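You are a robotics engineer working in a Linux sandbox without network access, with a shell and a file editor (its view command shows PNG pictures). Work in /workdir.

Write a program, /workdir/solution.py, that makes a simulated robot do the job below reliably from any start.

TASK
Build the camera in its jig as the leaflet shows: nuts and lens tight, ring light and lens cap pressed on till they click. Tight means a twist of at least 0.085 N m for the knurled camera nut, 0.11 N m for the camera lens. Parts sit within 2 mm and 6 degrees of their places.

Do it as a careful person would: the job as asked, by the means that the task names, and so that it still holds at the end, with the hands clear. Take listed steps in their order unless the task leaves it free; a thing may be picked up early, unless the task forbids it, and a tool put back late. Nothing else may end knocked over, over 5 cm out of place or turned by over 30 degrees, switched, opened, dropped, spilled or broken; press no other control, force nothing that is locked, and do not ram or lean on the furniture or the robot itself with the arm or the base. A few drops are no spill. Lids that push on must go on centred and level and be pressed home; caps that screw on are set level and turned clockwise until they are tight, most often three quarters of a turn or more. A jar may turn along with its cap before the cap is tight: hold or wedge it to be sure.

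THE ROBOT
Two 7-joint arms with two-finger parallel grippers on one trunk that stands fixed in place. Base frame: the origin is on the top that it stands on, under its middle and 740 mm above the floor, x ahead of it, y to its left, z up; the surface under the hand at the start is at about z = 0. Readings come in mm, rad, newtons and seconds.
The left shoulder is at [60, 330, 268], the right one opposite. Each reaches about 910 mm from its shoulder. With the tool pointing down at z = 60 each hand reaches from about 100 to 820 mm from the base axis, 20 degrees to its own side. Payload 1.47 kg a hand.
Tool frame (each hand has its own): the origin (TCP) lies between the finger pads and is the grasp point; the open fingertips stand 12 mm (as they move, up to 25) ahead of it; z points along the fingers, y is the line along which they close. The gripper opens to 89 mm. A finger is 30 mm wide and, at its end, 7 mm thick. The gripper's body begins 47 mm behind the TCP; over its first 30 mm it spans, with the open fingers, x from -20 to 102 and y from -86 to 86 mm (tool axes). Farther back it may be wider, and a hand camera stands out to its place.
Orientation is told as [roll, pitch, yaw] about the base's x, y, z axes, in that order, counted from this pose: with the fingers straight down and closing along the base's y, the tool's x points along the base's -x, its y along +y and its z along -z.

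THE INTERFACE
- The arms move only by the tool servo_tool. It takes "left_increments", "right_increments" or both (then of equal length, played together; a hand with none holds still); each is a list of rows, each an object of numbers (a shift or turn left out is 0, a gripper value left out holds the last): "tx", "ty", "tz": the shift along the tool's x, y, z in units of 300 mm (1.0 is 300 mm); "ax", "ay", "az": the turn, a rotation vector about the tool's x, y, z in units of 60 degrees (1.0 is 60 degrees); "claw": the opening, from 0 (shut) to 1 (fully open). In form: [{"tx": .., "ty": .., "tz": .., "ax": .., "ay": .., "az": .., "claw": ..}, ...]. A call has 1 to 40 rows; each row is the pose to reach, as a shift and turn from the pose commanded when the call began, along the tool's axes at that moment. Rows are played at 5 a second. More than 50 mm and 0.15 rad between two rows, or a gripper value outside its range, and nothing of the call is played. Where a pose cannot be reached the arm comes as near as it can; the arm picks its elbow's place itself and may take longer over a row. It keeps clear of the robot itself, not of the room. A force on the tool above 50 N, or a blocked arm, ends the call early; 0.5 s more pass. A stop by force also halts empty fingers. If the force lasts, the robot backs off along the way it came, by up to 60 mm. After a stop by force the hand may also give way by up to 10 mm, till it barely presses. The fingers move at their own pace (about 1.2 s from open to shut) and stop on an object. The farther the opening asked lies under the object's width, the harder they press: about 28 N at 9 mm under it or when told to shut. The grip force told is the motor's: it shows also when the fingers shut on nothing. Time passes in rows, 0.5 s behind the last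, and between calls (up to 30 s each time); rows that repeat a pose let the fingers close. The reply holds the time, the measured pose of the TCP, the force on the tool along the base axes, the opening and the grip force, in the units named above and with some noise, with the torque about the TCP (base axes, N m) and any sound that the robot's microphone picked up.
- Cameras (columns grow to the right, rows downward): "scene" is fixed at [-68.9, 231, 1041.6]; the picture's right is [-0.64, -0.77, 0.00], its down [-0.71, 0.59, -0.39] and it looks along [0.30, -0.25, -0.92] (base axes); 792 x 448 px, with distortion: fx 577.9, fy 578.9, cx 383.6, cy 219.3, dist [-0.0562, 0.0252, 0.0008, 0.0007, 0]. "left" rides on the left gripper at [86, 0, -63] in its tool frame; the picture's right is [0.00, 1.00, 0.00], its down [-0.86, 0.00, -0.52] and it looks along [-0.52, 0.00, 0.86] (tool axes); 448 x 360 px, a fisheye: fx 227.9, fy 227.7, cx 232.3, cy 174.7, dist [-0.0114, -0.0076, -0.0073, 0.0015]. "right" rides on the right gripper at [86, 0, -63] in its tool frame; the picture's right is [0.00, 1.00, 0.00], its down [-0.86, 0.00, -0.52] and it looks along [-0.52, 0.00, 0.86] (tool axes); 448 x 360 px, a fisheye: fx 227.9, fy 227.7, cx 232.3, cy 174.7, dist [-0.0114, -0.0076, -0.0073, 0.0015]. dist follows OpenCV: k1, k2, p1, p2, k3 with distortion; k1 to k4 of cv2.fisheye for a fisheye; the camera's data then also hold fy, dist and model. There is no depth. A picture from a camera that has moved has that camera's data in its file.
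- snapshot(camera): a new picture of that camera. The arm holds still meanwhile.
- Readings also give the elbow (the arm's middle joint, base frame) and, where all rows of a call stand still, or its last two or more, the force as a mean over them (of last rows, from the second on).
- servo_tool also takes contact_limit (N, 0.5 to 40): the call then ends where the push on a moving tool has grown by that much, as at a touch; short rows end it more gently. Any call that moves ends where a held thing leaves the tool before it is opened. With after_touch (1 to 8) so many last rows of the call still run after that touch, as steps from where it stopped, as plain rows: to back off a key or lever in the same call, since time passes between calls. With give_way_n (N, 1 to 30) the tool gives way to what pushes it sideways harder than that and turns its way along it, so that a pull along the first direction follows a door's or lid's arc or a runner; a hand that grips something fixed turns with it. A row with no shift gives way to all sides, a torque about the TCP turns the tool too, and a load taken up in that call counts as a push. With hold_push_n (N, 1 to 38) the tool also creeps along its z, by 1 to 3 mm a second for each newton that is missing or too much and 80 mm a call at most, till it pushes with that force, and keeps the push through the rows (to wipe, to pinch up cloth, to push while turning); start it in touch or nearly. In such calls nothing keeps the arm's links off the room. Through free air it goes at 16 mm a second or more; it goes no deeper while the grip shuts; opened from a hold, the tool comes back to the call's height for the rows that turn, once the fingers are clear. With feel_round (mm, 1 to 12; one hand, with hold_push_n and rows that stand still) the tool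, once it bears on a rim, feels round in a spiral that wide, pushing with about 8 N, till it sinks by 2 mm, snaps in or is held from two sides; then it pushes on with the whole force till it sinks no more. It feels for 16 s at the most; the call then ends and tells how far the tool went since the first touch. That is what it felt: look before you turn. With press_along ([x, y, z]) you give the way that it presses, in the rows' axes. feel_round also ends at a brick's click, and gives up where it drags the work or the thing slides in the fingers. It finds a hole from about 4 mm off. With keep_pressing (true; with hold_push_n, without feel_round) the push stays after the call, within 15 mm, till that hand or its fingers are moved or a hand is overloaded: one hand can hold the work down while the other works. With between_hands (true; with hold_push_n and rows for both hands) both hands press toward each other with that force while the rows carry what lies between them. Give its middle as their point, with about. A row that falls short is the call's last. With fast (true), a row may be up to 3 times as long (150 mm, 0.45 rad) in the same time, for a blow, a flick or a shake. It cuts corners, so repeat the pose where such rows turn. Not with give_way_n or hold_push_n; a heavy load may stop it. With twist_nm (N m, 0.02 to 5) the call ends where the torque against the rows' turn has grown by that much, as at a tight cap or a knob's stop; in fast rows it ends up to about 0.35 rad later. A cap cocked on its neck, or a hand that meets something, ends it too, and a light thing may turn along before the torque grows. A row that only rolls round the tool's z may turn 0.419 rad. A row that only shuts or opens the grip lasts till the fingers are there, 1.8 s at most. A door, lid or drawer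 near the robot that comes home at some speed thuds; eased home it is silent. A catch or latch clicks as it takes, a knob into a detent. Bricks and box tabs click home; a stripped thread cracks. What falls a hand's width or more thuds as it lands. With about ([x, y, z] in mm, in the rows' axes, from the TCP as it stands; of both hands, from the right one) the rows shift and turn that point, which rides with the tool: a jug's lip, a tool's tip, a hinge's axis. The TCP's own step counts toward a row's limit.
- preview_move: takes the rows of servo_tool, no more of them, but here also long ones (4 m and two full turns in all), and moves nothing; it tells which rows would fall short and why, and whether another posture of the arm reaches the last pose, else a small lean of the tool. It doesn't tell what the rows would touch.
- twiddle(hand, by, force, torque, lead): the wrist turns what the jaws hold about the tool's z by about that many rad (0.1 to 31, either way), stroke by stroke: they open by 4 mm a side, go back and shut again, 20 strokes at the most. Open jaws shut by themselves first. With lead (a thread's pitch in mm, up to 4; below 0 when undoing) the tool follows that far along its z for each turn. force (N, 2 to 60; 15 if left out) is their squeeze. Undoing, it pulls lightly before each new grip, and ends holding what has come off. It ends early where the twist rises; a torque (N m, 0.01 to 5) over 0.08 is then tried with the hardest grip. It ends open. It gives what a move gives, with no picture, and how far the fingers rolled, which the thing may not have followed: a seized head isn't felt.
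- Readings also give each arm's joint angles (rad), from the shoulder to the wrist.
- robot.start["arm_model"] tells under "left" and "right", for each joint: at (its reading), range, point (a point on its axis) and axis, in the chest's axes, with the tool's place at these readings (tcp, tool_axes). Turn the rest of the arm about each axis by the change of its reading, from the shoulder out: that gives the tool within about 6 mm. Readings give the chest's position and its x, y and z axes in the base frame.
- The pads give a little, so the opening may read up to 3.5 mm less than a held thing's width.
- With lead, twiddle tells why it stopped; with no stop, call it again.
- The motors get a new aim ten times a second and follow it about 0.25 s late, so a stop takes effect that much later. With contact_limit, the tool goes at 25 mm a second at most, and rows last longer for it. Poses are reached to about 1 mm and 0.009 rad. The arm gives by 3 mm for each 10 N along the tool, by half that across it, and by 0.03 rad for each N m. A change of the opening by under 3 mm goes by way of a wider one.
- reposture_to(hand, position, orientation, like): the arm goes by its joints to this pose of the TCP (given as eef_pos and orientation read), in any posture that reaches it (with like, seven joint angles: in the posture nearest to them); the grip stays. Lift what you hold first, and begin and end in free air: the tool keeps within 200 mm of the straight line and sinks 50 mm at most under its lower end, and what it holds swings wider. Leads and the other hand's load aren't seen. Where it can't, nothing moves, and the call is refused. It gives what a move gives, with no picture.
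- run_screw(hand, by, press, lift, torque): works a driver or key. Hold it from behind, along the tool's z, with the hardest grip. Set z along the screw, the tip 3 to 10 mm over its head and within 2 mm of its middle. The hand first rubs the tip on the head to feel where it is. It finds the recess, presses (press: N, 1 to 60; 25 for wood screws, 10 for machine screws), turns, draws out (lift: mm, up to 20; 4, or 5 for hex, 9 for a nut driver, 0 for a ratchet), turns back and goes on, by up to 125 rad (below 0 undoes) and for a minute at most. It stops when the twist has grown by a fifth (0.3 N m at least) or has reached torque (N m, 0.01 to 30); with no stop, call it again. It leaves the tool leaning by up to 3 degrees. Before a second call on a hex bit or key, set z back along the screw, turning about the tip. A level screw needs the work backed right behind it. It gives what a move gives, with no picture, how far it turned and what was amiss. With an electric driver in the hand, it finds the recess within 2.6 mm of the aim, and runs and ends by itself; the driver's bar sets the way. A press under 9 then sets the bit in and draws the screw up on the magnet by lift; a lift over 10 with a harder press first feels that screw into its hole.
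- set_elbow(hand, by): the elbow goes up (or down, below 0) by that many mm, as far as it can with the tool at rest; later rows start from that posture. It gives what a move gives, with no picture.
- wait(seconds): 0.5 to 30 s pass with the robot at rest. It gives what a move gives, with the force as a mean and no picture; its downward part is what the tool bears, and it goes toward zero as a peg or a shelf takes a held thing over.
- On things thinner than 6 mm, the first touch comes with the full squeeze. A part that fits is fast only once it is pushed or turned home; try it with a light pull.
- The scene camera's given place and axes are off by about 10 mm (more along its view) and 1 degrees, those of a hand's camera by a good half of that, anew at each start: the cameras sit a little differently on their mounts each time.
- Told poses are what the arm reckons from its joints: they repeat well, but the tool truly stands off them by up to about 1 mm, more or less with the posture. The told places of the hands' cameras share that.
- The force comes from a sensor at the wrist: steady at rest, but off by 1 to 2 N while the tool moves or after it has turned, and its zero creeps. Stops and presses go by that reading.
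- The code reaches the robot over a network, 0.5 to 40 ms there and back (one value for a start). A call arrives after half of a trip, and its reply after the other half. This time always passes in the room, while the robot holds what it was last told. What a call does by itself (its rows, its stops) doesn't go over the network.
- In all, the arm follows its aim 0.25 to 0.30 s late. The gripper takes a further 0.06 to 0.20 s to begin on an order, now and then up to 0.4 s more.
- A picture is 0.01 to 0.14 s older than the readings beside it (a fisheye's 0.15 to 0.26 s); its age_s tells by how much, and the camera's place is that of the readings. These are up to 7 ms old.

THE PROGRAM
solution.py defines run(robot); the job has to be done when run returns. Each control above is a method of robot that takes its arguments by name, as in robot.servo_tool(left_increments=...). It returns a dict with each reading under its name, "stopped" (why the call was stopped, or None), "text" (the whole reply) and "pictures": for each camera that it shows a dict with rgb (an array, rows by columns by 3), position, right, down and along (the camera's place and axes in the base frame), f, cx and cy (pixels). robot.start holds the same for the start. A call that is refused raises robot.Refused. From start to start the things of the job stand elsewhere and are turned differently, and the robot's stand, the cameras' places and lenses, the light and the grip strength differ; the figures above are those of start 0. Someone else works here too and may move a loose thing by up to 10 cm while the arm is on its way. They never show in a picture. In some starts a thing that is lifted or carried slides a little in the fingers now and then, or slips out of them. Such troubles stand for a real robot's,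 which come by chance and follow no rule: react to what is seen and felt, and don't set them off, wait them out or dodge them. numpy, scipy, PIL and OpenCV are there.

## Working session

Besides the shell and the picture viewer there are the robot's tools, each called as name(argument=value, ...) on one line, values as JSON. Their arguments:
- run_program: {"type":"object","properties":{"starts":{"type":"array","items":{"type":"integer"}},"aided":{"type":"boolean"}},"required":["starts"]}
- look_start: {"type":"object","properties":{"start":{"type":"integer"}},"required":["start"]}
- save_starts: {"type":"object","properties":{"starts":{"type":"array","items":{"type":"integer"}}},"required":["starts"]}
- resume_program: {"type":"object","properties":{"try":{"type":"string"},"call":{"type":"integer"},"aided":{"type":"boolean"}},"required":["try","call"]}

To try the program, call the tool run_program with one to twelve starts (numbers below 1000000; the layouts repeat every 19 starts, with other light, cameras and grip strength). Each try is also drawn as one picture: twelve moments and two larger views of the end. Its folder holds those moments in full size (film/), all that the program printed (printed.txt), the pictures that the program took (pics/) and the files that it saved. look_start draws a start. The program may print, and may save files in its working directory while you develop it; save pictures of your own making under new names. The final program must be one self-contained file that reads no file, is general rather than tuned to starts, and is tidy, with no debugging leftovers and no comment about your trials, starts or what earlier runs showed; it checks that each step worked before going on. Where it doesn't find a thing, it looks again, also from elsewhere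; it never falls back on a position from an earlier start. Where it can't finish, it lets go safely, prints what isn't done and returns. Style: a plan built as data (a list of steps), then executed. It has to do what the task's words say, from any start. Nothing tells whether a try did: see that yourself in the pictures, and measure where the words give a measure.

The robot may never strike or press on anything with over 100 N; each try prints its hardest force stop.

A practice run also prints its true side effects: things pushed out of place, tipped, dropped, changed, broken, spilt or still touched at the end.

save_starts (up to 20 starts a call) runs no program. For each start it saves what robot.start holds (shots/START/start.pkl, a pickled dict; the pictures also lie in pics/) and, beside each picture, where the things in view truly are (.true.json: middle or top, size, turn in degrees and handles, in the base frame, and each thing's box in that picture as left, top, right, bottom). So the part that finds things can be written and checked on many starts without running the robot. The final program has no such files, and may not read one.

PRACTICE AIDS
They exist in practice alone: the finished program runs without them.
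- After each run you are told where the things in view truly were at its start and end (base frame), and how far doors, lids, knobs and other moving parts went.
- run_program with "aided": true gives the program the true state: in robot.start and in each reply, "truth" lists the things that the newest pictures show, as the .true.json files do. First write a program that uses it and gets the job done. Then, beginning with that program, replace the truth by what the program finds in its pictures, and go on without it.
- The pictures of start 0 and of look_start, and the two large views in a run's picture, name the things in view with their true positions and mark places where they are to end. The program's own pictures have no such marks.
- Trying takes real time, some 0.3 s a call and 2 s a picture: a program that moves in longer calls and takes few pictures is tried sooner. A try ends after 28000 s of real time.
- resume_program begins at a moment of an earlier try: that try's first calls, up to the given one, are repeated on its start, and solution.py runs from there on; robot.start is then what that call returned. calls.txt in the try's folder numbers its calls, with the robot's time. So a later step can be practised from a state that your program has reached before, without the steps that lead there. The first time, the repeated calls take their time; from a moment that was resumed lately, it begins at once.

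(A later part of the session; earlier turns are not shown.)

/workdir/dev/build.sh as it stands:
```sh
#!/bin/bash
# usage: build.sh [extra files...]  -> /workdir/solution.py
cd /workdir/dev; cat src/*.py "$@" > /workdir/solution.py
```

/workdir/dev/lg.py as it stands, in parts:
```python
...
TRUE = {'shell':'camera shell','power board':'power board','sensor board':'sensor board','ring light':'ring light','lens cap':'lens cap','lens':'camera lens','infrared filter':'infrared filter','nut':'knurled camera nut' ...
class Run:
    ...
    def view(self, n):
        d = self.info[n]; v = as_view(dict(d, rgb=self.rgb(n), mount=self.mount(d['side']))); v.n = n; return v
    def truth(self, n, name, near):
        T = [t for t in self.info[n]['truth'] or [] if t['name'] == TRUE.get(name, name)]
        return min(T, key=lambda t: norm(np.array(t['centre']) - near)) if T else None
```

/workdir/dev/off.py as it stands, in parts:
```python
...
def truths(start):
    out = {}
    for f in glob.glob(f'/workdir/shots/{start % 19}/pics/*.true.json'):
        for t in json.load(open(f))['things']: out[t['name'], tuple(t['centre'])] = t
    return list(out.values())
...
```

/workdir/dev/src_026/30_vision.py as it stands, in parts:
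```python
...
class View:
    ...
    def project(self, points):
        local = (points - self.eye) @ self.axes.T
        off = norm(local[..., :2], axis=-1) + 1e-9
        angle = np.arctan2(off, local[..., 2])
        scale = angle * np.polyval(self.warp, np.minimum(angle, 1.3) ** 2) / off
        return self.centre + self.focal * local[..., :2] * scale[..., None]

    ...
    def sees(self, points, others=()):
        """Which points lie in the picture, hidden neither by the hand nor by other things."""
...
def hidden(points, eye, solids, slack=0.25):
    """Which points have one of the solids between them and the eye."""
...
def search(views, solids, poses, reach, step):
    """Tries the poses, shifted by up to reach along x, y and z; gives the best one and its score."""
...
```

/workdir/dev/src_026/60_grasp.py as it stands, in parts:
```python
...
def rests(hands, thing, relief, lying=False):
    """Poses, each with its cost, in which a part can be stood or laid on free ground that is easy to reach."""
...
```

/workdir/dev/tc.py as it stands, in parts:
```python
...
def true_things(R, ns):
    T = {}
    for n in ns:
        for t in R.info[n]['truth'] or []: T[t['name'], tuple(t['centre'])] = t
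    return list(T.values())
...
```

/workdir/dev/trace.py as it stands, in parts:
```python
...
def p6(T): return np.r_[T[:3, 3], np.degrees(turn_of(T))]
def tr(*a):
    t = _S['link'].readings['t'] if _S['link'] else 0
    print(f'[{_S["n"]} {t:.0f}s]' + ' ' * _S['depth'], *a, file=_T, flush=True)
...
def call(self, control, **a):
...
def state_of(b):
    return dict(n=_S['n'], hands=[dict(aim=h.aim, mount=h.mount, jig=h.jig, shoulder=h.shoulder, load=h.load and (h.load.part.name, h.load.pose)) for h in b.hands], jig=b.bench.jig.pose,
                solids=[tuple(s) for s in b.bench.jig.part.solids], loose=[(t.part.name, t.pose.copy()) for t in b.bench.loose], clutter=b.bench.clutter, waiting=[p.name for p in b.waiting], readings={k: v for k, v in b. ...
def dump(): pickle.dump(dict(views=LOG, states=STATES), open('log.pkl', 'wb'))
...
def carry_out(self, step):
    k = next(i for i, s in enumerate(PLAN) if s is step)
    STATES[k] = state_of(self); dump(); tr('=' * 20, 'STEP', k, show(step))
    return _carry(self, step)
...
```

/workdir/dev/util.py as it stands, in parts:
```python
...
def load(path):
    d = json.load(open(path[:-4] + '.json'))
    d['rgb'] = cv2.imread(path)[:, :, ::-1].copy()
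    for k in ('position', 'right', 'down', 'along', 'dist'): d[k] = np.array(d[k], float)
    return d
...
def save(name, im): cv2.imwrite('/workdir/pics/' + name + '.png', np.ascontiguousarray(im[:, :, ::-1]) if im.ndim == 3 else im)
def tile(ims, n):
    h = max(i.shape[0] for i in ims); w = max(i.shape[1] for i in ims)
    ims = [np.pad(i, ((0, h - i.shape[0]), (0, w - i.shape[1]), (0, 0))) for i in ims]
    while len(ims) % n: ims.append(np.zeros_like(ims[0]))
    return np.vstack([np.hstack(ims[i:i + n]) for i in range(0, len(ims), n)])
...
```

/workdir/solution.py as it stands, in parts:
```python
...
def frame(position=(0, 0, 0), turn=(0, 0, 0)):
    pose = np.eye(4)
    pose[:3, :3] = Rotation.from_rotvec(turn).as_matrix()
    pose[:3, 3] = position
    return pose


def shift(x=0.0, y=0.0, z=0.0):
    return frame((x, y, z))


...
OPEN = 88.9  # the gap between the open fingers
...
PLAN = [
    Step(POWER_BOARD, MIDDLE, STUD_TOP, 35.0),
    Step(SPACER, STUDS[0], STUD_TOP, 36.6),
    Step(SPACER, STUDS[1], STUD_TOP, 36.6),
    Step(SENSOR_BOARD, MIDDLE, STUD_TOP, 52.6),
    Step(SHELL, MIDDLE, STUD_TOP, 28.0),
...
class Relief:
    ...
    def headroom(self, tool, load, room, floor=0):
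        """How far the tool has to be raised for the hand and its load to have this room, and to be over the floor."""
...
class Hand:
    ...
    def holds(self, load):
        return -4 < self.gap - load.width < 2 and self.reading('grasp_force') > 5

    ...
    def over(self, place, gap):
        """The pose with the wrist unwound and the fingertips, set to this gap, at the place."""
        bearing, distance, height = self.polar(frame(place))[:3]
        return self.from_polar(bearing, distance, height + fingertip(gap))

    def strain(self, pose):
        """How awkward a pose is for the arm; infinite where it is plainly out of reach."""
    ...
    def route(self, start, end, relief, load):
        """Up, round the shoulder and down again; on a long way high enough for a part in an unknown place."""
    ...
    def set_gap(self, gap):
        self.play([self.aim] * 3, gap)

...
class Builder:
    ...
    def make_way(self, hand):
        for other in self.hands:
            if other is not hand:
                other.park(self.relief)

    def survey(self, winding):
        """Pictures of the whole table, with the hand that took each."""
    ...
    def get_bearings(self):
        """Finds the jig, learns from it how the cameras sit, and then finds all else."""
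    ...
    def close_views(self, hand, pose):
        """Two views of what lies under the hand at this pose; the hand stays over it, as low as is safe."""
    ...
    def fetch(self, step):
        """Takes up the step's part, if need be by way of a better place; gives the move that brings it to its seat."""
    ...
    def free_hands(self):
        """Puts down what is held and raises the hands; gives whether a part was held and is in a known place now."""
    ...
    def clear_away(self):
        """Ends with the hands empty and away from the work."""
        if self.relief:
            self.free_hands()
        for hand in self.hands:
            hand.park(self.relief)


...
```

View /workdir/pics/a.png

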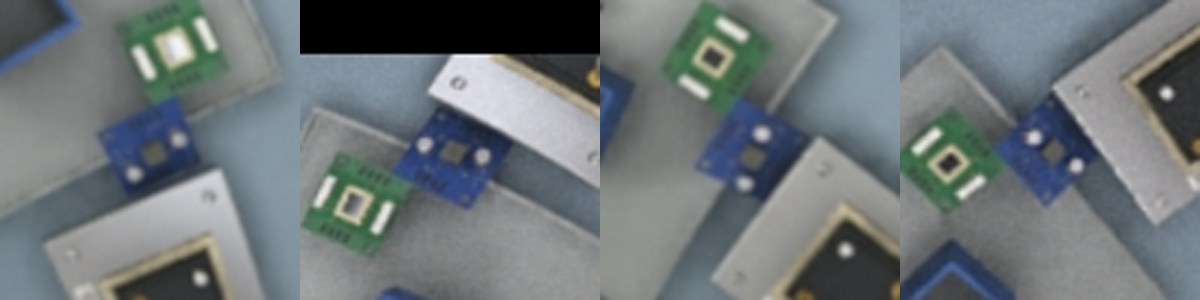

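```bash
cd /workdir/dev
cat > inject.py <<'EOF'


# ---- dev: lets the load go at a chosen distance along the carry
INJ = dict(left=None)
RNG = None
_play = Hand.play
def play(self, poses, gap=None, **options):
    if INJ['left'] is None or not self.load or options or gap is not None: return _play(self, poses, gap, **options)
    steps = np.cumsum([norm((b - a)[:3, 3]) for a, b in zip([self.aim] + list(poses), poses)])
    if steps[-1] < INJ['left']:
        INJ['left'] -= steps[-1]; return _play(self, poses, gap)
    i = int(np.searchsorted(steps, INJ['left'])); INJ['left'] = None
    if i > 30: _play(self, poses[:i - 20]); poses, i = poses[i - 20:], 20
    batch = list(poses[:i + 2]); batch += [batch[-1]] * 3
    rows = self.rows(batch)
    for row in rows[self.side + '_increments'][i:]: row['claw'] = min(1, (self.load.width + 14) / OPEN)
    self.link.call('servo_tool', **rows); self.aim = self.pose
    tr('INJECTED', self.load.part.name, p6(poses[i] @ self.load.pose))
    _play(self, [shift(z=10) @ self.aim] * 2); self.set_gap(4)
    return 'injected drop'
Hand.play = play
def carry_length(b, move):
    hand = move.hand; pose = move.goal @ move.grasp
    hover = shift(z=b.relief.headroom(pose, hand.load, 9)) @ pose
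    aside = frame(15 * Z - 50 * hover[:3, 0] * [1, 1, 0]) @ hover
    way = hand.route(hand.aim, aside, b.relief, hand.load) + [hover]
    return sum(norm((q - p)[:3, 3]) for p, q in zip(way, way[1:]))
EOF
cat > drop.py <<'EOF'


# ---- dev: drop-only experiment
def run(robot):
    global RNG
    seed = int(robot.start['pictures']['scene']['rgb'].sum()) % 1000003; RNG = np.random.default_rng(seed)
    try:
        b = Builder(robot); b.get_bearings(); built = int(RNG.choice([0, 0, 3, 4, 6])); drops = []
        for step in PLAN[:built]: b.carry_out(step)
        STATES[built] = state_of(b)
        for step in PLAN[built:]:
            try:
                b.failed, b.bench.duds = [], []
                if not any(t.part is step.part for t in b.bench.loose): continue
                move = b.fetch(step); hand = move.hand
                INJ['left'] = RNG.uniform(0, min(400, carry_length(b, move) - 5))
                b.close_views(hand, move.goal @ move.grasp); tr('no drop')
            except Setback as e:
                if 'injected' in str(e): drops.append((step.part, hand.pose[:3, 3], hand))
            INJ['left'] = None
            with suppress(Setback):
                for h in b.hands:
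                    if h.load and h.holds(h.load): h.set_gap(OPEN)
                b.free_hands()
        n0 = len(LOG); views = b.survey(math.pi); tr('FINAL SURVEY', [v.n for _, v in views])
        T = {(t['name'], tuple(t['centre'])): t for d in LOG[n0:] for t in d['truth'] or [] if 'plug' not in t['name'] and 'lead' not in t['name']}
        names = [n for n in TRUE_NAMES.values()]
        for t in T.values():
            if t['name'] not in names: continue
            c = np.array(t['centre']); off = c - b.bench.jig.pose[:3, 3]
            if t.get('tilt', 0) > 3 or max(abs(off[:2])) < 80:
                hand = min(b.hands, key=lambda h: h.strain(h.over(c, OPEN)))
                pose = hand.over(c + 45 * Z, OPEN)
                with suppress(Setback):
                    b.make_way(hand)
                    if hand.strain(pose) < 9 and not (built and max(abs(off[:2])) < 30 and t.get('tilt', 0) < 3):
                        tr('CLOSE', t['name'], t['centre'], [v.n for v in b.close_views(hand, pose)])
        b.clear_away()
    except Exception: print(traceback.format_exc()[-600:]); tr(traceback.format_exc())
    finally: dump()
TRUE_NAMES = {'shell':'camera shell','power board':'power board','sensor board':'sensor board','ring light':'ring light','lens cap':'lens cap','lens':'camera lens','infrared filter':'infrared filter','nut':'knurled camera nut','front plate':'front plate','spacer':'board spacer'}
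EOF
./build.sh trace.py inject.py drop.py; python -c "import ast;ast.parse(open('/workdir/solution.py').read())"
```

```text
(no output)
```

run_program(starts=[20,21,24,25,27,29,31,34,35,37], aided=true)

```text
start 20: the program ran to its end; ended at 762 s after 512 calls; force stops 0; side effects: none; picture: runs/027_start20/film.png
truly, at the start (base frame, mm): power board middle [379.0, 278.0, 21.0], turned -92.0 degrees; board spacer middle [256.0, 372.0, 8.0], turned 113.0 degrees; board spacer middle [51.0, 226.0, 8.0], turned 96.0 degrees; sensor board middle [376.0, 190.0, 18.0], turned -92.0 degrees; camera shell middle [303.0, 237.0, 22.0], turned -92.0 degrees; front plate middle [299.0, 155.0, 15.0], turned 156.0 degrees; infrared filter middle [321.0, -316.0, 6.0], turned -52.0 degrees; knurled camera nut middle [407.0, -4.0, 8.0], turned 4.0 degrees; knurled camera nut middle [386.0, -74.0, 8.0], turned 99.0 degrees; camera lens middle [228.0, -117.0, 30.0], turned -7.0 degrees; ring light middle [372.0, -221.0, 11.0], turned -97.0 degrees; lens cap middle [314.0, -120.0, 11.0], turned -133.0 degrees; camera optics tray middle [305.0, -175.0, 8.0], turned -90.0 degrees; camera leaflet middle [578.0, 51.0, 133.0], turned -89.0 degrees; camera back middle [305.0, 30.0, 47.0], turned -90.0 degrees; camera board tray middle [315.0, 236.0, 8.0], turned -92.0 degrees
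truly, at the end (base frame, mm): power board middle [305.0, 30.0, 41.0], turned -90.0 degrees; board spacer middle [286.0, 48.0, 45.0], turned 23.0 degrees; board spacer middle [324.0, 11.0, 45.0], turned 83.0 degrees; sensor board middle [374.0, 151.0, 11.0], turned -91.0 degrees; camera shell middle [312.0, 179.0, 29.0], turned -100.0 degrees; front plate middle [311.0, 134.0, 14.0], turned 161.0 degrees; infrared filter middle [313.0, -49.0, 6.0], turned 151.0 degrees; knurled camera nut middle [408.0, -7.0, 8.0], turned -9.0 degrees; knurled camera nut middle [363.0, -64.0, 7.0], turned -1.0 degrees; camera lens middle [255.0, -130.0, 22.0], turned 28.0 degrees; ring light middle [371.0, -197.0, 11.0], turned -92.0 degrees; lens cap middle [290.0, -31.0, 22.0], turned -82.0 degrees; red plug middle [300.0, 469.0, 7.0], turned -180.0 degrees; red lead middle [320.0, 587.0, 2.0]; red plug middle [340.0, 469.0, 7.0], turned -180.0 degrees; white plug middle [265.0, 469.0, 7.0], turned -180.0 degrees

start 21: the program ran to its end; ended at 748 s after 478 calls; force stops 0; side effects: none; picture: runs/027_start21/film.png
truly, at the start (base frame, mm): power board middle [417.0, 329.0, 21.0], turned -90.0 degrees; board spacer middle [327.0, 212.0, 13.0], turned 73.0 degrees; board spacer middle [271.0, 71.0, 8.0], turned 104.0 degrees; sensor board middle [417.0, 241.0, 18.0], turned -90.0 degrees; camera shell middle [192.0, 316.0, 17.0], turned -68.0 degrees; front plate middle [378.0, -66.0, 18.0], turned -116.0 degrees; infrared filter middle [440.0, -280.0, 6.0], turned 18.0 degrees; knurled camera nut middle [197.0, -87.0, 8.0], turned -50.0 degrees; knurled camera nut middle [471.0, 158.0, 8.0], turned 142.0 degrees; camera lens middle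 [247.0, 5.0, 25.0], turned -115.0 degrees; ring light middle [196.0, 108.0, 6.0], turned 18.0 degrees; lens cap middle [69.0, -146.0, 6.0], turned 176.0 degrees; camera optics tray middle [355.0, -125.0, 8.0], turned -90.0 degrees; camera board tray middle [355.0, 285.0, 8.0], turned -90.0 degrees; red plug middle [390.0, 519.0, 7.0], turned -180.0 degrees; camera back middle [355.0, 80.0, 47.0], turned -90.0 degrees
truly, at the end (base frame, mm): power board middle [356.0, 79.0, 41.0], turned -90.0 degrees; board spacer middle [337.0, 98.0, 45.0], turned 30.0 degrees; board spacer middle [375.0, 60.0, 45.0], turned 74.0 degrees; sensor board middle [354.0, 134.0, 22.0], turned -90.0 degrees; camera shell middle [346.0, 450.0, 17.0], turned -18.0 degrees; front plate middle [379.0, -51.0, 19.0], turned -115.0 degrees; infrared filter middle [399.0, 1.0, 6.0], turned 108.0 degrees; knurled camera nut middle [229.0, 106.0, 8.0], turned -38.0 degrees; knurled camera nut middle [478.0, 181.0, 8.0], turned 136.0 degrees; camera lens middle [275.0, -11.0, 17.0], turned -99.0 degrees; ring light middle [195.0, 107.0, 6.0], turned 18.0 degrees; lens cap middle [228.0, 308.0, 11.0], turned 47.0 degrees; white plug middle [315.0, 519.0, 7.0], turned -180.0 degrees; white plug middle [275.0, 519.0, 7.0], turned 180.0 degrees; red plug middle [350.0, 519.0, 7.0], turned 180.0 degrees; yellow lead middle [295.0, -507.0, 2.0]

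start 24: the program ran to its end; ended at 782 s after 505 calls; force stops 0; side effects: none; picture: runs/027_start24/film.png
truly, at the start (base frame, mm): power board middle [417.0, 229.0, 21.0], turned -90.0 degrees; board spacer middle [466.0, 3.0, 8.0], turned -10.0 degrees; board spacer middle [205.0, 126.0, 8.0], turned -52.0 degrees; sensor board middle [417.0, 141.0, 18.0], turned -90.0 degrees; camera shell middle [343.0, 185.0, 22.0], turned -90.0 degrees; front plate middle [494.0, -323.0, 11.0], turned 64.0 degrees; infrared filter middle [249.0, -121.0, 6.0], turned 151.0 degrees; knurled camera nut middle [353.0, -123.0, 8.0], turned -115.0 degrees; knurled camera nut middle [324.0, -383.0, 8.0], turned 129.0 degrees; camera lens middle [151.0, -231.0, 25.0], turned -50.0 degrees; ring light middle [213.0, -16.0, 6.0], turned -98.0 degrees; lens cap middle [377.0, -276.0, 11.0], turned -105.0 degrees; camera board tray middle [355.0, 185.0, 8.0], turned -90.0 degrees; camera back middle [355.0, -20.0, 47.0], turned -90.0 degrees; camera leaflet middle [615.0, 28.0, 133.0], turned -89.0 degrees; camera optics tray middle [355.0, -225.0, 8.0], turned -90.0 degrees
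truly, at the end (base frame, mm): power board middle [356.0, -19.0, 41.0], turned -90.0 degrees; board spacer middle [374.0, -39.0, 45.0], turned 20.0 degrees; board spacer middle [336.0, 0.0, 45.0], turned -70.0 degrees; sensor board middle [354.0, -20.0, 62.0], turned -84.0 degrees; camera shell middle [343.0, 122.0, 24.0], turned -88.0 degrees; front plate middle [463.0, -232.0, 15.0], turned 69.0 degrees; infrared filter middle [303.0, -40.0, 22.0], turned -179.0 degrees; knurled camera nut middle [345.0, -83.0, 24.0], turned -75.0 degrees; knurled camera nut middle [350.0, -111.0, 8.0], turned 155.0 degrees; camera lens middle [199.0, -159.0, 17.0], turned 6.0 degrees; ring light middle [213.0, -18.0, 6.0], turned -94.0 degrees; lens cap middle [376.0, -237.0, 11.0], turned -102.0 degrees; yellow plug middle [315.0, -489.0, 7.0], turned 0.0 degrees; yellow plug middle [275.0, -489.0, 7.0], turned 0.0 degrees; white lead middle [295.0, 537.0, 2.0]; blue plug middle [240.0, -489.0, 7.0], turned 0.0 degrees

start 25: the program ran to its end; ended at 1571 s after 892 calls; force stops 0; side effects: none; picture: runs/027_start25/film.png
truly, at the start (base frame, mm): power board middle [367.0, 279.0, 21.0], turned -90.0 degrees; board spacer middle [244.0, 304.0, 13.0], turned -109.0 degrees; board spacer middle [212.0, 212.0, 13.0], turned -112.0 degrees; sensor board middle [367.0, 191.0, 18.0], turned -90.0 degrees; camera shell middle [299.0, 187.0, 22.0], turned -179.0 degrees; front plate middle [181.0, 30.0, 7.0], turned 29.0 degrees; infrared filter middle [444.0, -254.0, 6.0], turned -105.0 degrees; knurled camera nut middle [141.0, 133.0, 8.0], turned -70.0 degrees; knurled camera nut middle [328.0, -317.0, 8.0], turned 163.0 degrees; camera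 lens middle [313.0, -208.0, 30.0], turned 56.0 degrees; ring light middle [59.0, -207.0, 6.0], turned 3.0 degrees; lens cap middle [165.0, 76.0, 6.0], turned 163.0 degrees; camera leaflet middle [565.0, 0.0, 133.0], turned -89.0 degrees; camera optics tray middle [305.0, -175.0, 8.0], turned -90.0 degrees; camera back middle [305.0, 30.0, 47.0], turned -90.0 degrees; camera jig middle [305.0, 30.0, 11.0], turned -90.0 degrees
truly, at the end (base frame, mm): power board middle [306.0, 29.0, 41.0], turned -90.0 degrees; board spacer middle [287.0, 48.0, 45.0], turned 177.0 degrees; board spacer middle [325.0, 10.0, 45.0], turned -127.0 degrees; sensor board middle [241.0, 17.0, 15.0], turned -101.0 degrees; camera shell middle [299.0, 187.0, 22.0], turned -179.0 degrees; front plate middle [181.0, 30.0, 7.0], turned 29.0 degrees; infrared filter middle [444.0, -254.0, 6.0], turned -105.0 degrees; knurled camera nut middle [141.0, 133.0, 8.0], turned -70.0 degrees; knurled camera nut middle [328.0, -317.0, 8.0], turned 163.0 degrees; camera lens middle [313.0, -208.0, 30.0], turned 56.0 degrees; ring light middle [59.0, -207.0, 6.0], turned 3.0 degrees; lens cap middle [165.0, 76.0, 6.0], turned 163.0 degrees; red plug middle [300.0, 469.0, 7.0], turned 180.0 degrees; red plug middle [340.0, 469.0, 7.0], turned -180.0 degrees; red lead middle [320.0, 587.0, 2.0]; white plug middle [265.0, 469.0, 7.0], turned -180.0 degrees
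Trying again: the left arm was stopped: stopped in row 13 (left hand): the held thing left the tool; the commanded pose is now the measured one.
Trying again: no way was found to take the sensor board.
Trying again: no way was found to take the sensor board.
Trying again: no way was found to take the sensor board.
Trying again: no way was found to take the sensor board.
Trying again: the sensor board was not found.
Trying again: no way was found to take the sensor board.
Trying again: the sensor board was not found.
Trying again: the sensor board was not found.
_afresh, 10)
                   ~~~~~~~~~~~~^^^^^^^^^^^^^^^^^^^^^^^^^^^^^^
  File "solution.py", line 1457, in persist
    return action()
  File "solution.py", line 1469, in bring
    move = self.fetch(step)
  File "solution.py", line 1568, in g
    try: r = f(*a, **k)
             ~^^^^^^^^^
  File "solution.py", line 1318, in fetch
    thing = self.spot(step.part)
  File "solution.py", line 1568, in g
    try: r = f(*a, **k)
             ~^^^^^^^^^
  File "solution.py", line 1254, in spot
    raise Setback(f'the {part.name} was not found')
<run_path>.Setback: the sensor board was not found

start 27: the program ran to its end; ended at 745 s after 485 calls; force stops 0; side effects: none; picture: runs/027_start27/film.png
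truly, at the start (base frame, mm): power board middle [367.0, 279.0, 21.0], turned -90.0 degrees; board spacer middle [273.0, 121.0, 8.0], turned -109.0 degrees; board spacer middle [471.0, 357.0, 8.0], turned 69.0 degrees; sensor board middle [367.0, 191.0, 18.0], turned -90.0 degrees; camera shell middle [388.0, 368.0, 17.0], turned 64.0 degrees; front plate middle [192.0, -53.0, 11.0], turned 176.0 degrees; infrared filter middle [133.0, 44.0, 6.0], turned 46.0 degrees; knurled camera nut middle [382.0, -104.0, 13.0], turned -78.0 degrees; knurled camera nut middle [105.0, -130.0, 8.0], turned -116.0 degrees; camera lens middle [38.0, -186.0, 25.0], turned -148.0 degrees; ring light middle [228.0, -295.0, 6.0], turned -61.0 degrees; lens cap middle [238.0, -159.0, 11.0], turned 68.0 degrees; camera leaflet middle [565.0, 4.0, 133.0], turned -90.0 degrees; red plug middle [340.0, 469.0, 7.0], turned -180.0 degrees; red plug middle [300.0, 469.0, 7.0], turned -180.0 degrees; camera back middle [305.0, 30.0, 47.0], turned -90.0 degrees
truly, at the end (base frame, mm): power board middle [306.0, 30.0, 41.0], turned -90.0 degrees; board spacer middle [325.0, 10.0, 45.0], turned -64.0 degrees; board spacer middle [286.0, 49.0, 45.0], turned -5.0 degrees; sensor board middle [305.0, 29.0, 56.0], turned -90.0 degrees; camera shell middle [398.0, 305.0, 29.0], turned 78.0 degrees; front plate middle [191.0, -51.0, 7.0], turned -179.0 degrees; knurled camera nut middle [384.0, -103.0, 13.0], turned -75.0 degrees; knurled camera nut middle [160.0, 28.0, 8.0], turned -153.0 degrees; camera lens middle [79.0, -249.0, 16.0], turned -18.0 degrees; ring light middle [340.0, -135.0, 18.0], turned -115.0 degrees; lens cap middle [260.0, -98.0, 13.0], turned 78.0 degrees; red plug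 middle [300.0, 469.0, 7.0], turned -180.0 degrees; red plug middle [340.0, 469.0, 7.0], turned -180.0 degrees; red lead middle [320.0, 587.0, 2.0]; white plug middle [265.0, 469.0, 7.0], turned -180.0 degrees; yellow lead middle [245.0, -557.0, 2.0]

start 29: the program ran to its end; ended at 679 s after 439 calls; force stops 0; side effects: none; picture: runs/027_start29/film.png
truly, at the start (base frame, mm): power board middle [371.0, 196.0, 21.0], turned -91.0 degrees; board spacer middle [325.0, 30.0, 8.0], turned -125.0 degrees; board spacer middle [320.0, 104.0, 13.0], turned 17.0 degrees; sensor board middle [369.0, 108.0, 18.0], turned -91.0 degrees; camera shell middle [261.0, 198.0, 22.0], turned -80.0 degrees; front plate middle [236.0, -271.0, 12.0], turned -85.0 degrees; infrared filter middle [412.0, -168.0, 6.0], turned -41.0 degrees; knurled camera nut middle [182.0, -306.0, 8.0], turned -5.0 degrees; knurled camera nut middle [130.0, -16.0, 8.0], turned -169.0 degrees; camera lens middle [186.0, -148.0, 25.0], turned -77.0 degrees; ring light middle [107.0, -87.0, 6.0], turned 92.0 degrees; lens cap middle [328.0, -418.0, 6.0], turned 65.0 degrees; camera leaflet middle [562.0, 22.0, 133.0], turned -87.0 degrees; camera board tray middle [308.0, 153.0, 8.0], turned -91.0 degrees; camera back middle [305.0, -70.0, 47.0], turned -90.0 degrees; camera jig middle [305.0, -70.0, 11.0], turned -90.0 degrees
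truly, at the end (base frame, mm): power board middle [364.0, 114.0, 26.0], turned -89.0 degrees; board spacer middle [329.0, 23.0, 6.0], turned -137.0 degrees; board spacer middle [241.0, -11.0, 6.0], turned 170.0 degrees; sensor board middle [372.0, 108.0, 18.0], turned -91.0 degrees; camera shell middle [311.0, 80.0, 25.0], turned -84.0 degrees; front plate middle [263.0, -192.0, 15.0], turned -89.0 degrees; infrared filter middle [409.0, -165.0, 6.0], turned -51.0 degrees; knurled camera nut middle [306.0, -146.0, 7.0], turned 104.0 degrees; knurled camera nut middle [145.0, -8.0, 8.0], turned -173.0 degrees; camera lens middle [187.0, -146.0, 25.0], turned -78.0 degrees; ring light middle [174.0, -84.0, 6.0], turned 83.0 degrees; lens cap middle [348.0, -275.0, 11.0], turned 88.0 degrees; yellow plug middle [265.0, -539.0, 7.0], turned 0.0 degrees; red lead middle [320.0, 487.0, 2.0]; yellow plug middle [225.0, -539.0, 7.0], turned 0.0 degrees; white lead middle [245.0, 487.0, 2.0]

start 31: the program ran to its end; ended at 685 s after 447 calls; force stops 0; side effects: none; picture: runs/027_start31/film.png
truly, at the start (base frame, mm): power board middle [425.0, 251.0, 21.0], turned -88.0 degrees; board spacer middle [272.0, 63.0, 8.0], turned -83.0 degrees; board spacer middle [191.0, 157.0, 8.0], turned 58.0 degrees; sensor board middle [428.0, 163.0, 18.0], turned -88.0 degrees; camera shell middle [352.0, 204.0, 22.0], turned -88.0 degrees; front plate middle [318.0, -148.0, 14.0], turned -178.0 degrees; infrared filter middle [404.0, -230.0, 11.0], turned 162.0 degrees; knurled camera nut middle [208.0, -303.0, 8.0], turned -62.0 degrees; knurled camera nut middle [207.0, -179.0, 8.0], turned 46.0 degrees; camera lens middle [546.0, -284.0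, 25.0], turned 143.0 degrees; ring light middle [456.0, -382.0, 6.0], turned -89.0 degrees; lens cap middle [246.0, -13.0, 6.0], turned 179.0 degrees; camera board tray middle [364.0, 204.0, 8.0], turned -88.0 degrees; camera leaflet middle [617.0, -5.0, 133.0], turned -87.0 degrees; camera back middle [355.0, -20.0, 47.0], turned -90.0 degrees; camera jig middle [355.0, -20.0, 11.0], turned -90.0 degrees
truly, at the end (base frame, mm):

start 34: the program ran to its end; ended at 739 s after 477 calls; force stops 0; side effects: none; picture: runs/027_start34/film.png
truly, at the start (base frame, mm): power board middle [356.0, 163.0, 21.0], turned -87.0 degrees; board spacer middle [294.0, 259.0, 8.0], turned 33.0 degrees; board spacer middle [362.0, 259.0, 8.0], turned 149.0 degrees; sensor board middle [360.0, 76.0, 18.0], turned -87.0 degrees; camera shell middle [287.0, 128.0, 22.0], turned -174.0 degrees; front plate middle [170.0, -67.0, 7.0], turned -31.0 degrees; infrared filter middle [125.0, -188.0, 6.0], turned -175.0 degrees; knurled camera nut middle [300.0, -336.0, 13.0], turned 19.0 degrees; knurled camera nut middle [291.0, -162.0, 8.0], turned -96.0 degrees; camera lens middle [222.0, -425.0, 25.0], turned 112.0 degrees; ring light middle [450.0, -386.0, 6.0], turned -141.0 degrees; lens cap middle [405.0, -267.0, 11.0], turned 171.0 degrees; camera leaflet middle [571.0, -19.0, 133.0], turned -89.0 degrees; yellow plug middle [265.0, -539.0, 7.0], turned 0.0 degrees; camera optics tray middle [311.0, -282.0, 8.0], turned -86.0 degrees; camera back middle [305.0, -70.0, 47.0], turned -90.0 degrees
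truly, at the end (base frame, mm): power board middle [344.0, -31.0, 30.0], turned 45.0 degrees; board spacer middle [381.0, 6.0, 6.0], turned 163.0 degrees; board spacer middle [361.0, 260.0, 8.0], turned 152.0 degrees; sensor board middle [335.0, 19.0, 10.0], turned -88.0 degrees; camera shell middle [304.0, 43.0, 29.0], turned -174.0 degrees; front plate middle [221.0, -57.0, 14.0], turned -90.0 degrees; infrared filter middle [191.0, -103.0, 10.0], turned -107.0 degrees; knurled camera nut middle [301.0, -336.0, 13.0], turned 2.0 degrees; knurled camera nut middle [301.0, -70.0, 39.0], turned -84.0 degrees; camera lens middle [313.0, -252.0, 22.0], turned -178.0 degrees; ring light middle [336.0, -153.0, 16.0], turned -100.0 degrees; lens cap middle [399.0, -256.0, 11.0], turned 174.0 degrees; yellow plug middle [265.0, -539.0, 7.0], turned 0.0 degrees; red lead middle [320.0, 487.0, 2.0]; yellow plug middle [225.0, -539.0, 7.0], turned 0.0 degrees; white lead middle [245.0, 487.0, 2.0]

start 35: the program ran to its end; ended at 785 s after 490 calls; force stops 0; side effects: none; picture: runs/027_start35/film.png
truly, at the start (base frame, mm): power board middle [367.0, 279.0, 21.0], turned -90.0 degrees; board spacer middle [246.0, 316.0, 13.0], turned 81.0 degrees; board spacer middle [290.0, 158.0, 13.0], turned 157.0 degrees; sensor board middle [367.0, 191.0, 18.0], turned -90.0 degrees; camera shell middle [117.0, 213.0, 17.0], turned 18.0 degrees; front plate middle [162.0, 7.0, 7.0], turned -7.0 degrees; infrared filter middle [411.0, -333.0, 6.0], turned 144.0 degrees; knurled camera nut middle [284.0, -158.0, 13.0], turned -150.0 degrees; knurled camera nut middle [220.0, -218.0, 13.0], turned 163.0 degrees; camera lens middle [133.0, -234.0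, 25.0], turned -129.0 degrees; ring light middle [133.0, 108.0, 6.0], turned 29.0 degrees; lens cap middle [483.0, -201.0, 6.0], turned 166.0 degrees; camera leaflet middle [555.0, 55.0, 133.0], turned -89.0 degrees; camera board tray middle [305.0, 235.0, 8.0], turned -90.0 degrees; camera back middle [305.0, 30.0, 47.0], turned -90.0 degrees; camera optics tray middle [294.0, -172.0, 8.0], turned -92.0 degrees
truly, at the end (base frame, mm): power board middle [305.0, 29.0, 41.0], turned -90.0 degrees; board spacer middle [325.0, 11.0, 45.0], turned 105.0 degrees; sensor board middle [305.0, 29.0, 56.0], turned -90.0 degrees; camera shell middle [360.0, 385.0, 17.0], turned 164.0 degrees; front plate middle [206.0, 29.0, 7.0], turned -54.0 degrees; infrared filter middle [419.0, -250.0, 6.0], turned 164.0 degrees; knurled camera nut middle [293.0, -106.0, 13.0], turned -151.0 degrees; knurled camera nut middle [269.0, -140.0, 12.0], turned -96.0 degrees; camera lens middle [291.0, -49.0, 25.0], turned -167.0 degrees; ring light middle [243.0, 68.0, 20.0], turned 54.0 degrees; lens cap middle [407.0, -45.0, 6.0], turned 44.0 degrees; red plug middle [300.0, 469.0, 7.0], turned -180.0 degrees; yellow lead middle [245.0, -557.0, 2.0]; red lead middle [320.0, 587.0, 2.0]; red plug middle [340.0, 469.0, 7.0], turned -180.0 degrees; white plug middle [265.0, 469.0, 7.0], turned -180.0 degrees

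start 37: the program ran to its end; ended at 769 s after 495 calls; force stops 0; side effects: none; picture: runs/027_start37/film.png
truly, at the start (base frame, mm): power board middle [367.0, 279.0, 21.0], turned -90.0 degrees; board spacer middle [174.0, 342.0, 8.0], turned -24.0 degrees; board spacer middle [156.0, 84.0, 8.0], turned 65.0 degrees; sensor board middle [367.0, 191.0, 18.0], turned -90.0 degrees; camera shell middle [250.0, 179.0, 22.0], turned -180.0 degrees; front plate middle [142.0, -156.0, 7.0], turned 60.0 degrees; infrared filter middle [317.0, -322.0, 6.0], turned -97.0 degrees; knurled camera nut middle [187.0, 20.0, 8.0], turned 112.0 degrees; knurled camera nut middle [386.0, -74.0, 8.0], turned 114.0 degrees; camera lens middle [321.0, -114.0, 30.0], turned -6.0 degrees; ring light middle [480.0, -270.0, 6.0], turned 7.0 degrees; lens cap middle [172.0, -332.0, 6.0], turned -133.0 degrees; camera optics tray middle [305.0, -175.0, 8.0], turned -90.0 degrees; camera leaflet middle [570.0, 24.0, 133.0], turned -86.0 degrees; camera board tray middle [305.0, 235.0, 8.0], turned -90.0 degrees; camera back middle [305.0, 30.0, 47.0], turned -90.0 degrees
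truly, at the end (base frame, mm): power board middle [306.0, 31.0, 41.0], turned -90.0 degrees; board spacer middle [286.0, 50.0, 45.0], turned 9.0 degrees; board spacer middle [324.0, 12.0, 45.0], turned 61.0 degrees; sensor board middle [305.0, 30.0, 56.0], turned -89.0 degrees; camera shell middle [261.0, 136.0, 25.0], turned 180.0 degrees; front plate middle [228.0, 30.0, 15.0], turned 90.0 degrees; infrared filter middle [297.0, -228.0, 15.0], turned -31.0 degrees; knurled camera nut middle [185.0, 20.0, 8.0], turned 112.0 degrees; knurled camera nut middle [386.0, -73.0, 8.0], turned 114.0 degrees; camera lens middle [290.0, -29.0, 41.0], turned -1.0 degrees; ring light middle [384.0, -93.0, 21.0], turned 35.0 degrees; lens cap middle [347.0, -141.0, 16.0], turned -93.0 degrees; red plug middle [300.0, 469.0, 7.0], turned -180.0 degrees; red plug middle [340.0, 469.0, 7.0], turned -180.0 degrees; red lead middle [320.0, 587.0, 2.0]; yellow lead middle [245.0, -557.0, 2.0]
```

```bash
cd /workdir/dev
cat > dr.py <<'EOF'
exec(open('/workdir/dev/tc.py').read().split("if __name__")[0])
DROPS = ['027_start%d' % s for s in (20, 21, 24, 27, 29, 31, 34, 35, 37)]
def final(R):
    m = re.search(r'FINAL SURVEY \[([\d, ]+)\]', R.trace); return m and [int(x) for x in m[1].split(',')]
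def closes(R):
    return [(m[1], np.array(eval(m[2])), eval(m[3])) for m in re.finditer(r'CLOSE (.*?) (\[.*?\]) (\[.*?\])', R.trace)]
EOF
cat > tmp.py <<'EOF'
exec(open('/workdir/dev/dr.py').read())
for name in DROPS:
    R = Run(name); ns = final(R)
    if not ns: print(name, R.trace[-600:]); continue
    st = R.log['states'][max(R.log['states'])]; jig = st['jig'][:3, 3]
    T = [t for t in true_things(R, ns) if t['name'] in TRUE.values() and t['name'] in [TRUE[w] for w in st['waiting']]]
    T = list({(t['name'], tuple(np.round(np.array(t['centre']) / 6))): t for t in T}.values())
    print(name[4:], 'built', max(R.log['states']), 'inj', R.trace.count('INJECTED'), '; '.join(f"{t['name'].split()[-1] if 'board' not in t['name'] or 'spacer' in t['name'] else t['name'].split()[0]} {t.get('tilt')}" + (f" @{np.round(t['centre'] - jig).astype(int).tolist()}".replace(' ', '') if max(abs((t['centre'] - jig)[:2])) < 90 else '') for t in T))
EOF
python tmp.py
```

```text
start20 built 3 inj 8 sensor 8; shell 18; plate 11; filter 0@[8,-79,6]; nut 0; nut 90; lens 99; light 0; cap 0@[-15,-61,22]
start21 built 3 inj 8 sensor 10@[-1,54,22]; shell 0; plate 10; filter 0@[44,-79,6]; nut 0; nut 180; lens 99; light 0; cap 160
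start24 built 4 inj 8 shell 4; plate 6; filter 0@[-52,-20,22]; nut 0@[-10,-63,24]; nut 0; lens 99; light 0; cap 0
start27 built 4 inj 7 shell 7; plate 0; filter 90; nut 0; nut 0; lens 99; light 17; cap 9
start29 built 0 inj 11 power 4; spacer 90; spacer 90@[-64,59,6]; sensor 0; shell 5; plate 7; filter 0; nut 90@[1,-76,7]; nut 0; lens 0; light 0; cap 0
start31 built 3 inj 8 sensor 166; shell 14; plate 8@[1,-79,21]; filter 90; nut 0; nut 90; lens 180; light 0; cap 0
start34 built 0 inj 12 power 20@[39,39,30]; spacer 90@[76,76,6]; spacer 0; sensor 18@[30,89,10]; shell 10; plate 16@[-84,13,14]; filter 90; nut 0; nut 0@[-4,0,39]; lens 99; light 23@[31,-83,16]; cap 0
start35 built 4 inj 8 shell 0; plate 0; filter 0; nut 0; nut 90; lens 66@[-14,-79,25]; light 19@[-62,38,20]; cap 180
start37 built 4 inj 6 shell 17; plate 19@[-77,0,15]; filter 90; nut 0; nut 0; lens 0@[-15,-59,41]; light 0; cap 20
```

```bash
cd /workdir/dev; cat > tmp.py <<'EOF'
exec(open('/workdir/dev/dr.py').read())
ims=[]
for name in DROPS:
    R = Run(name)
    for nm, c, ns in closes(R):
        t = R.truth(ns[0], nm, c) or R.truth(ns[1], nm, c)
        if not t: continue
        tilt = t.get('tilt', 0)
        if tilt > 95 and (nm != 'camera lens' or name[-2:] in ('20', '31')) and 'nut' not in nm or (name[-2:], nm) in (('35', 'camera lens'), ('34', 'power board'), ('27','infrared filter')):
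            print(name, t)
            for n in ns:
                v = R.view(n); p = v.project(c).astype(int)
                ims.append(up(np.pad(v.image.astype(np.uint8), ((200, 200), (200, 200), (0, 0)))[p[1] + 140:p[1] + 260, p[0] + 140:p[0] + 260], 2))
save('a', tile(ims, 6))
EOF
python tmp.py
```

```text
027_start20 {'name': 'camera lens', 'centre': [255.0, -130.0, 22.0], 'size': [33.0, 33.0, 50.0], 'yaw': 28.0, 'tilt': 99, 'foot_top_z': [0.0, 43.0]}
027_start31 {'name': 'sensor board', 'centre': [257.0, 24.0, 5.0], 'size': [48.0, 48.0, 6.0], 'yaw': -109.0, 'tilt': 166, 'foot_top_z': [-4.0, 14.0]}
027_start31 {'name': 'camera lens', 'centre': [604.0, -279.0, 25.0], 'size': [33.0, 33.0, 50.0], 'yaw': 58.0, 'tilt': 180, 'foot_top_z': [0.0, 50.0]}
027_start34 {'name': 'power board', 'centre': [344.0, -31.0, 30.0], 'size': [48.0, 48.0, 12.0], 'yaw': 45.0, 'tilt': 20, 'foot_top_z': [16.0, 43.0]}
027_start35 {'name': 'camera lens', 'centre': [291.0, -49.0, 25.0], 'size': [33.0, 33.0, 50.0], 'yaw': -167.0, 'tilt': 66, 'foot_top_z': [-6.0, 56.0]}
027_start35 {'name': 'lens cap', 'centre': [407.0, -45.0, 6.0], 'size': [32.0, 32.0, 12.0], 'yaw': 44.0, 'tilt': 180, 'foot_top_z': [0.0, 12.0]}
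027_start37 {'name': 'board spacer', 'centre': [286.0, 50.0, 45.0], 'size': [12.0, 11.0, 16.0], 'yaw': 9.0, 'tilt': 180, 'foot_top_z': [37.0, 53.0]}
```

View /workdir/pics/a.png

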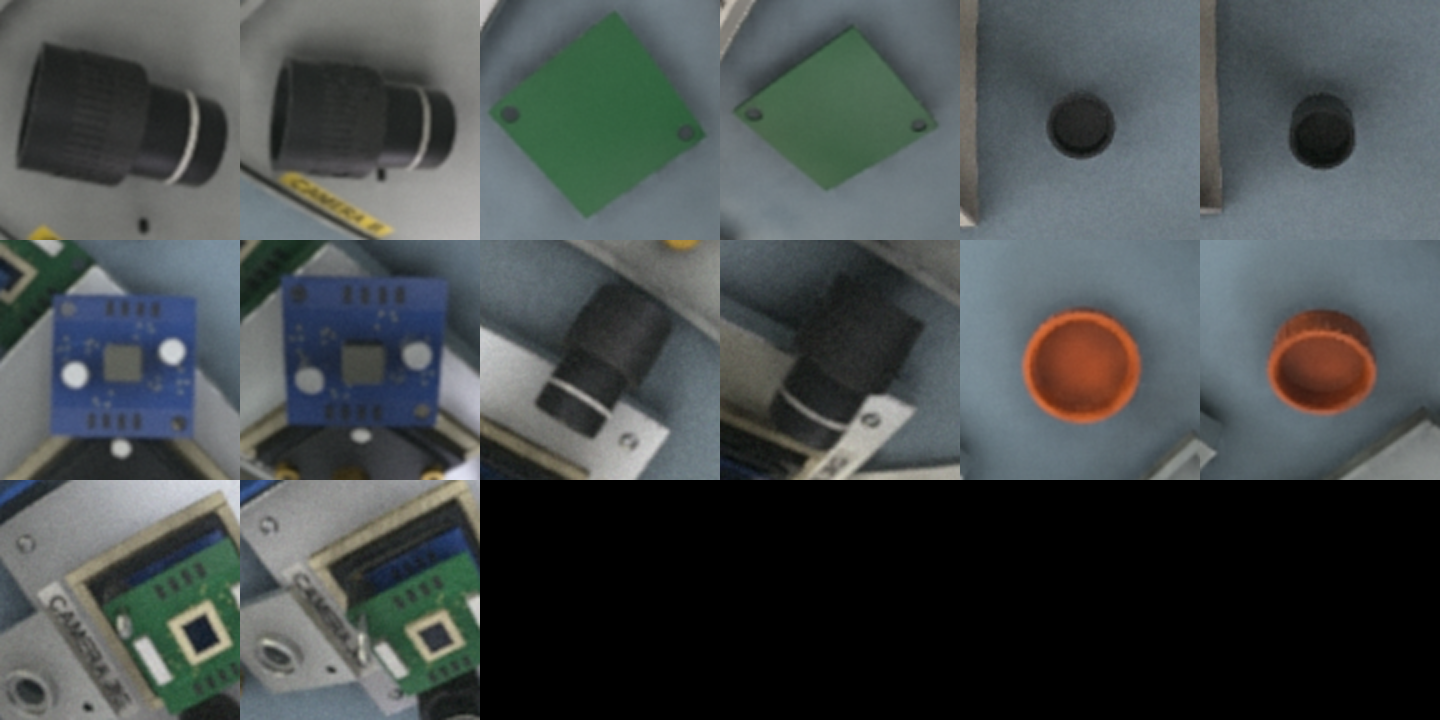

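```bash
cd /workdir/dev
cat > tmp.py <<'EOF'
exec(open('/workdir/dev/dr.py').read())
R = Run('027_start24'); last = None
for n, d in R.info.items():
    t = R.truth(n, 'sensor board', np.zeros(3))
    if t and (t['centre'], t.get('tilt')) != last: last = (t['centre'], t.get('tilt')); print(n, last, t['yaw'])
print(re.findall(r'\[\d+ \d+s\] *INJECTED \w+', R.trace))
ims=[]
for name in DROPS:
    R = Run(name); ns = final(R)
    for t in true_things(R, ns):
        if t['name'] == 'infrared filter' and t.get('tilt', 0) > 60:
            c = np.array(t['centre']); V = sorted([R.view(n) for n in R.info if n >= ns[0]], key=lambda v: norm(v.eye - c)); V = [v for v in V if v.sees(c[None])[0]]
            for v in V[:4]:
                p = v.project(c).astype(int); h = int(4000 / norm(v.eye - c))
                ims.append(cv2.resize(np.pad(v.image.astype(np.uint8), ((200, 200), (200, 200), (0, 0)))[p[1] + 200 - h:p[1] + 200 + h, p[0] + 200 - h:p[0] + 200 + h], (160, 160), interpolation=cv2.INTER_CUBIC))
            break
R = Run('026_start17')
for m in re.finditer(r'refine \(v(\d+) v(\d+)\) (infrared filter|lens cap|ring light|front plate) from \[([^\]]*)\]', R.trace):
    for n in (m[1], m[2]):
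        c = np.array(m[4].split()[:3], float) + 6 * Z; v = R.view(int(n)); p = v.project(c).astype(int); h = int(4000 * (1 + (m[3][0] in 'rf')) / norm(v.eye - c))
        ims.append(cv2.resize(np.pad(v.image.astype(np.uint8), ((200, 200), (200, 200), (0, 0)))[p[1] + 200 - h:p[1] + 200 + h, p[0] + 200 - h:p[0] + 200 + h], (160, 160), interpolation=cv2.INTER_CUBIC))
save('a', tile(ims, 8))
EOF
python tmp.py
```

```text
7 ([417.0, 141.0, 18.0], 0) -90.0
193 ([354.0, 30.0, 107.0], 0) -90.0
195 ([354.0, -19.0, 92.0], 0) -90.0
208 ([355.0, -20.0, 56.0], 0) -90.0
381 ([354.0, -20.0, 62.0], 38) -84.0
['[223 369s]  INJECTED shell', '[246 405s]  INJECTED front', '[267 434s]  INJECTED nut', '[293 469s]  INJECTED nut', '[319 510s]  INJECTED infrared', '[371 591s]  INJECTED lens', '[397 622s]  INJECTED ring', '[419 650s]  INJECTED lens']
```

View /workdir/pics/a.png

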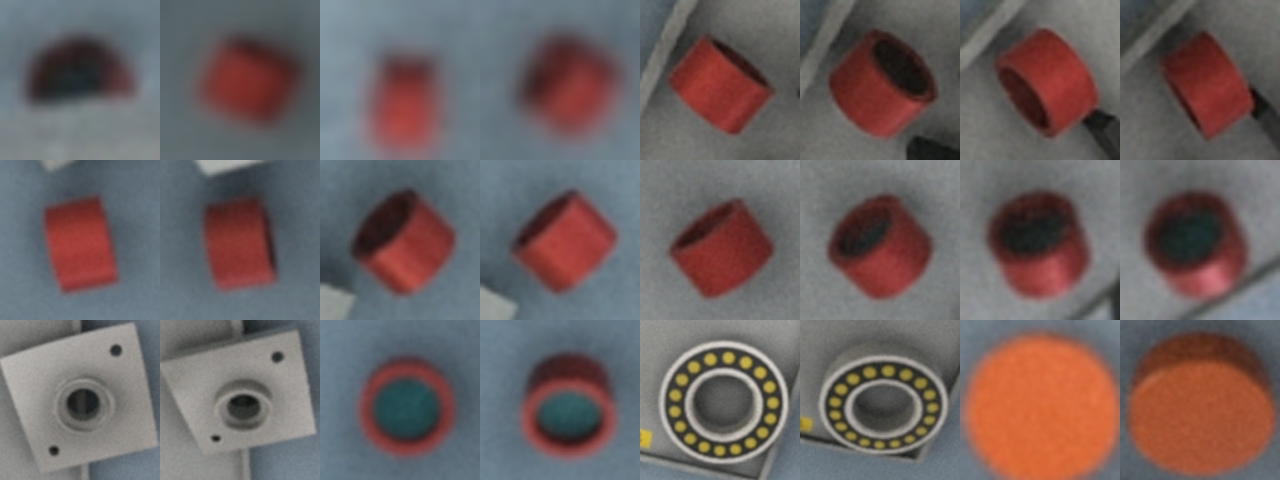

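```bash
cd /workdir/dev
cat > tmp.py <<'EOF'
exec(open('/workdir/dev/dr.py').read())
from collections import Counter, defaultdict
D = defaultdict(Counter)
for s in range(19):
    for t in truths(s):
        if t['name'] in TRUE.values(): D[t['name']][t.get('tilt')] += 1
for k, v in D.items(): print(k, dict(v))
for name, part in (('027_start37', 'spacer'),):
    R = Run(name); seen = []
    for n, d in R.info.items():
        for t in d['truth'] or []:
            k = (t['centre'], t.get('tilt'))
            if t['name'] == TRUE[part] and k not in seen: seen.append(k); print(n, k)
for name in sorted(glob.glob('/workdir/runs/02[56]_*')):
    R = Run(name.split('/')[-1]); last = {}
    for n, d in R.info.items():
        for t in d['truth'] or []:
            if t['name'] in TRUE.values() and t.get('tilt', 0) > 45: last[t['name'], t['tilt'] // 45] = (t['centre'], t['tilt'])
    if last: print(R.name, last)
EOF
python tmp.py
```

```text
power board {0: 19}
board spacer {0: 37, 90: 1}
sensor board {0: 19}
camera shell {0: 19}
front plate {8: 1, 5: 2, 10: 2, 17: 1, 0: 10, 9: 1, 7: 1, 6: 1}
infrared filter {0: 19}
knurled camera nut {0: 38}
camera lens {0: 19}
ring light {0: 19}
lens cap {0: 19}
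7 ([174.0, 342.0, 8.0], 0)
7 ([156.0, 84.0, 8.0], 0)
134 ([310.0, 60.0, 110.0], 0)
136 ([323.0, 11.0, 94.0], 0)
149 ([325.0, 12.0, 45.0], 0)
175 ([291.0, 420.0, 6.0], 90)
193 ([291.0, 67.0, 118.0], 180)
195 ([286.0, 50.0, 103.0], 180)
204 ([286.0, 50.0, 45.0], 180)
235 ([285.0, 49.0, 45.0], 180)
235 ([324.0, 12.0, 45.0], 0)
025_start12 {('infrared filter', 2): ([400.0, -151.0, 15.0], 90)}
025_start13 {('board spacer', 2): ([395.0, 70.0, 6.0], 90), ('board spacer', 4): ([336.0, -1.0, 45.0], 180)}
```

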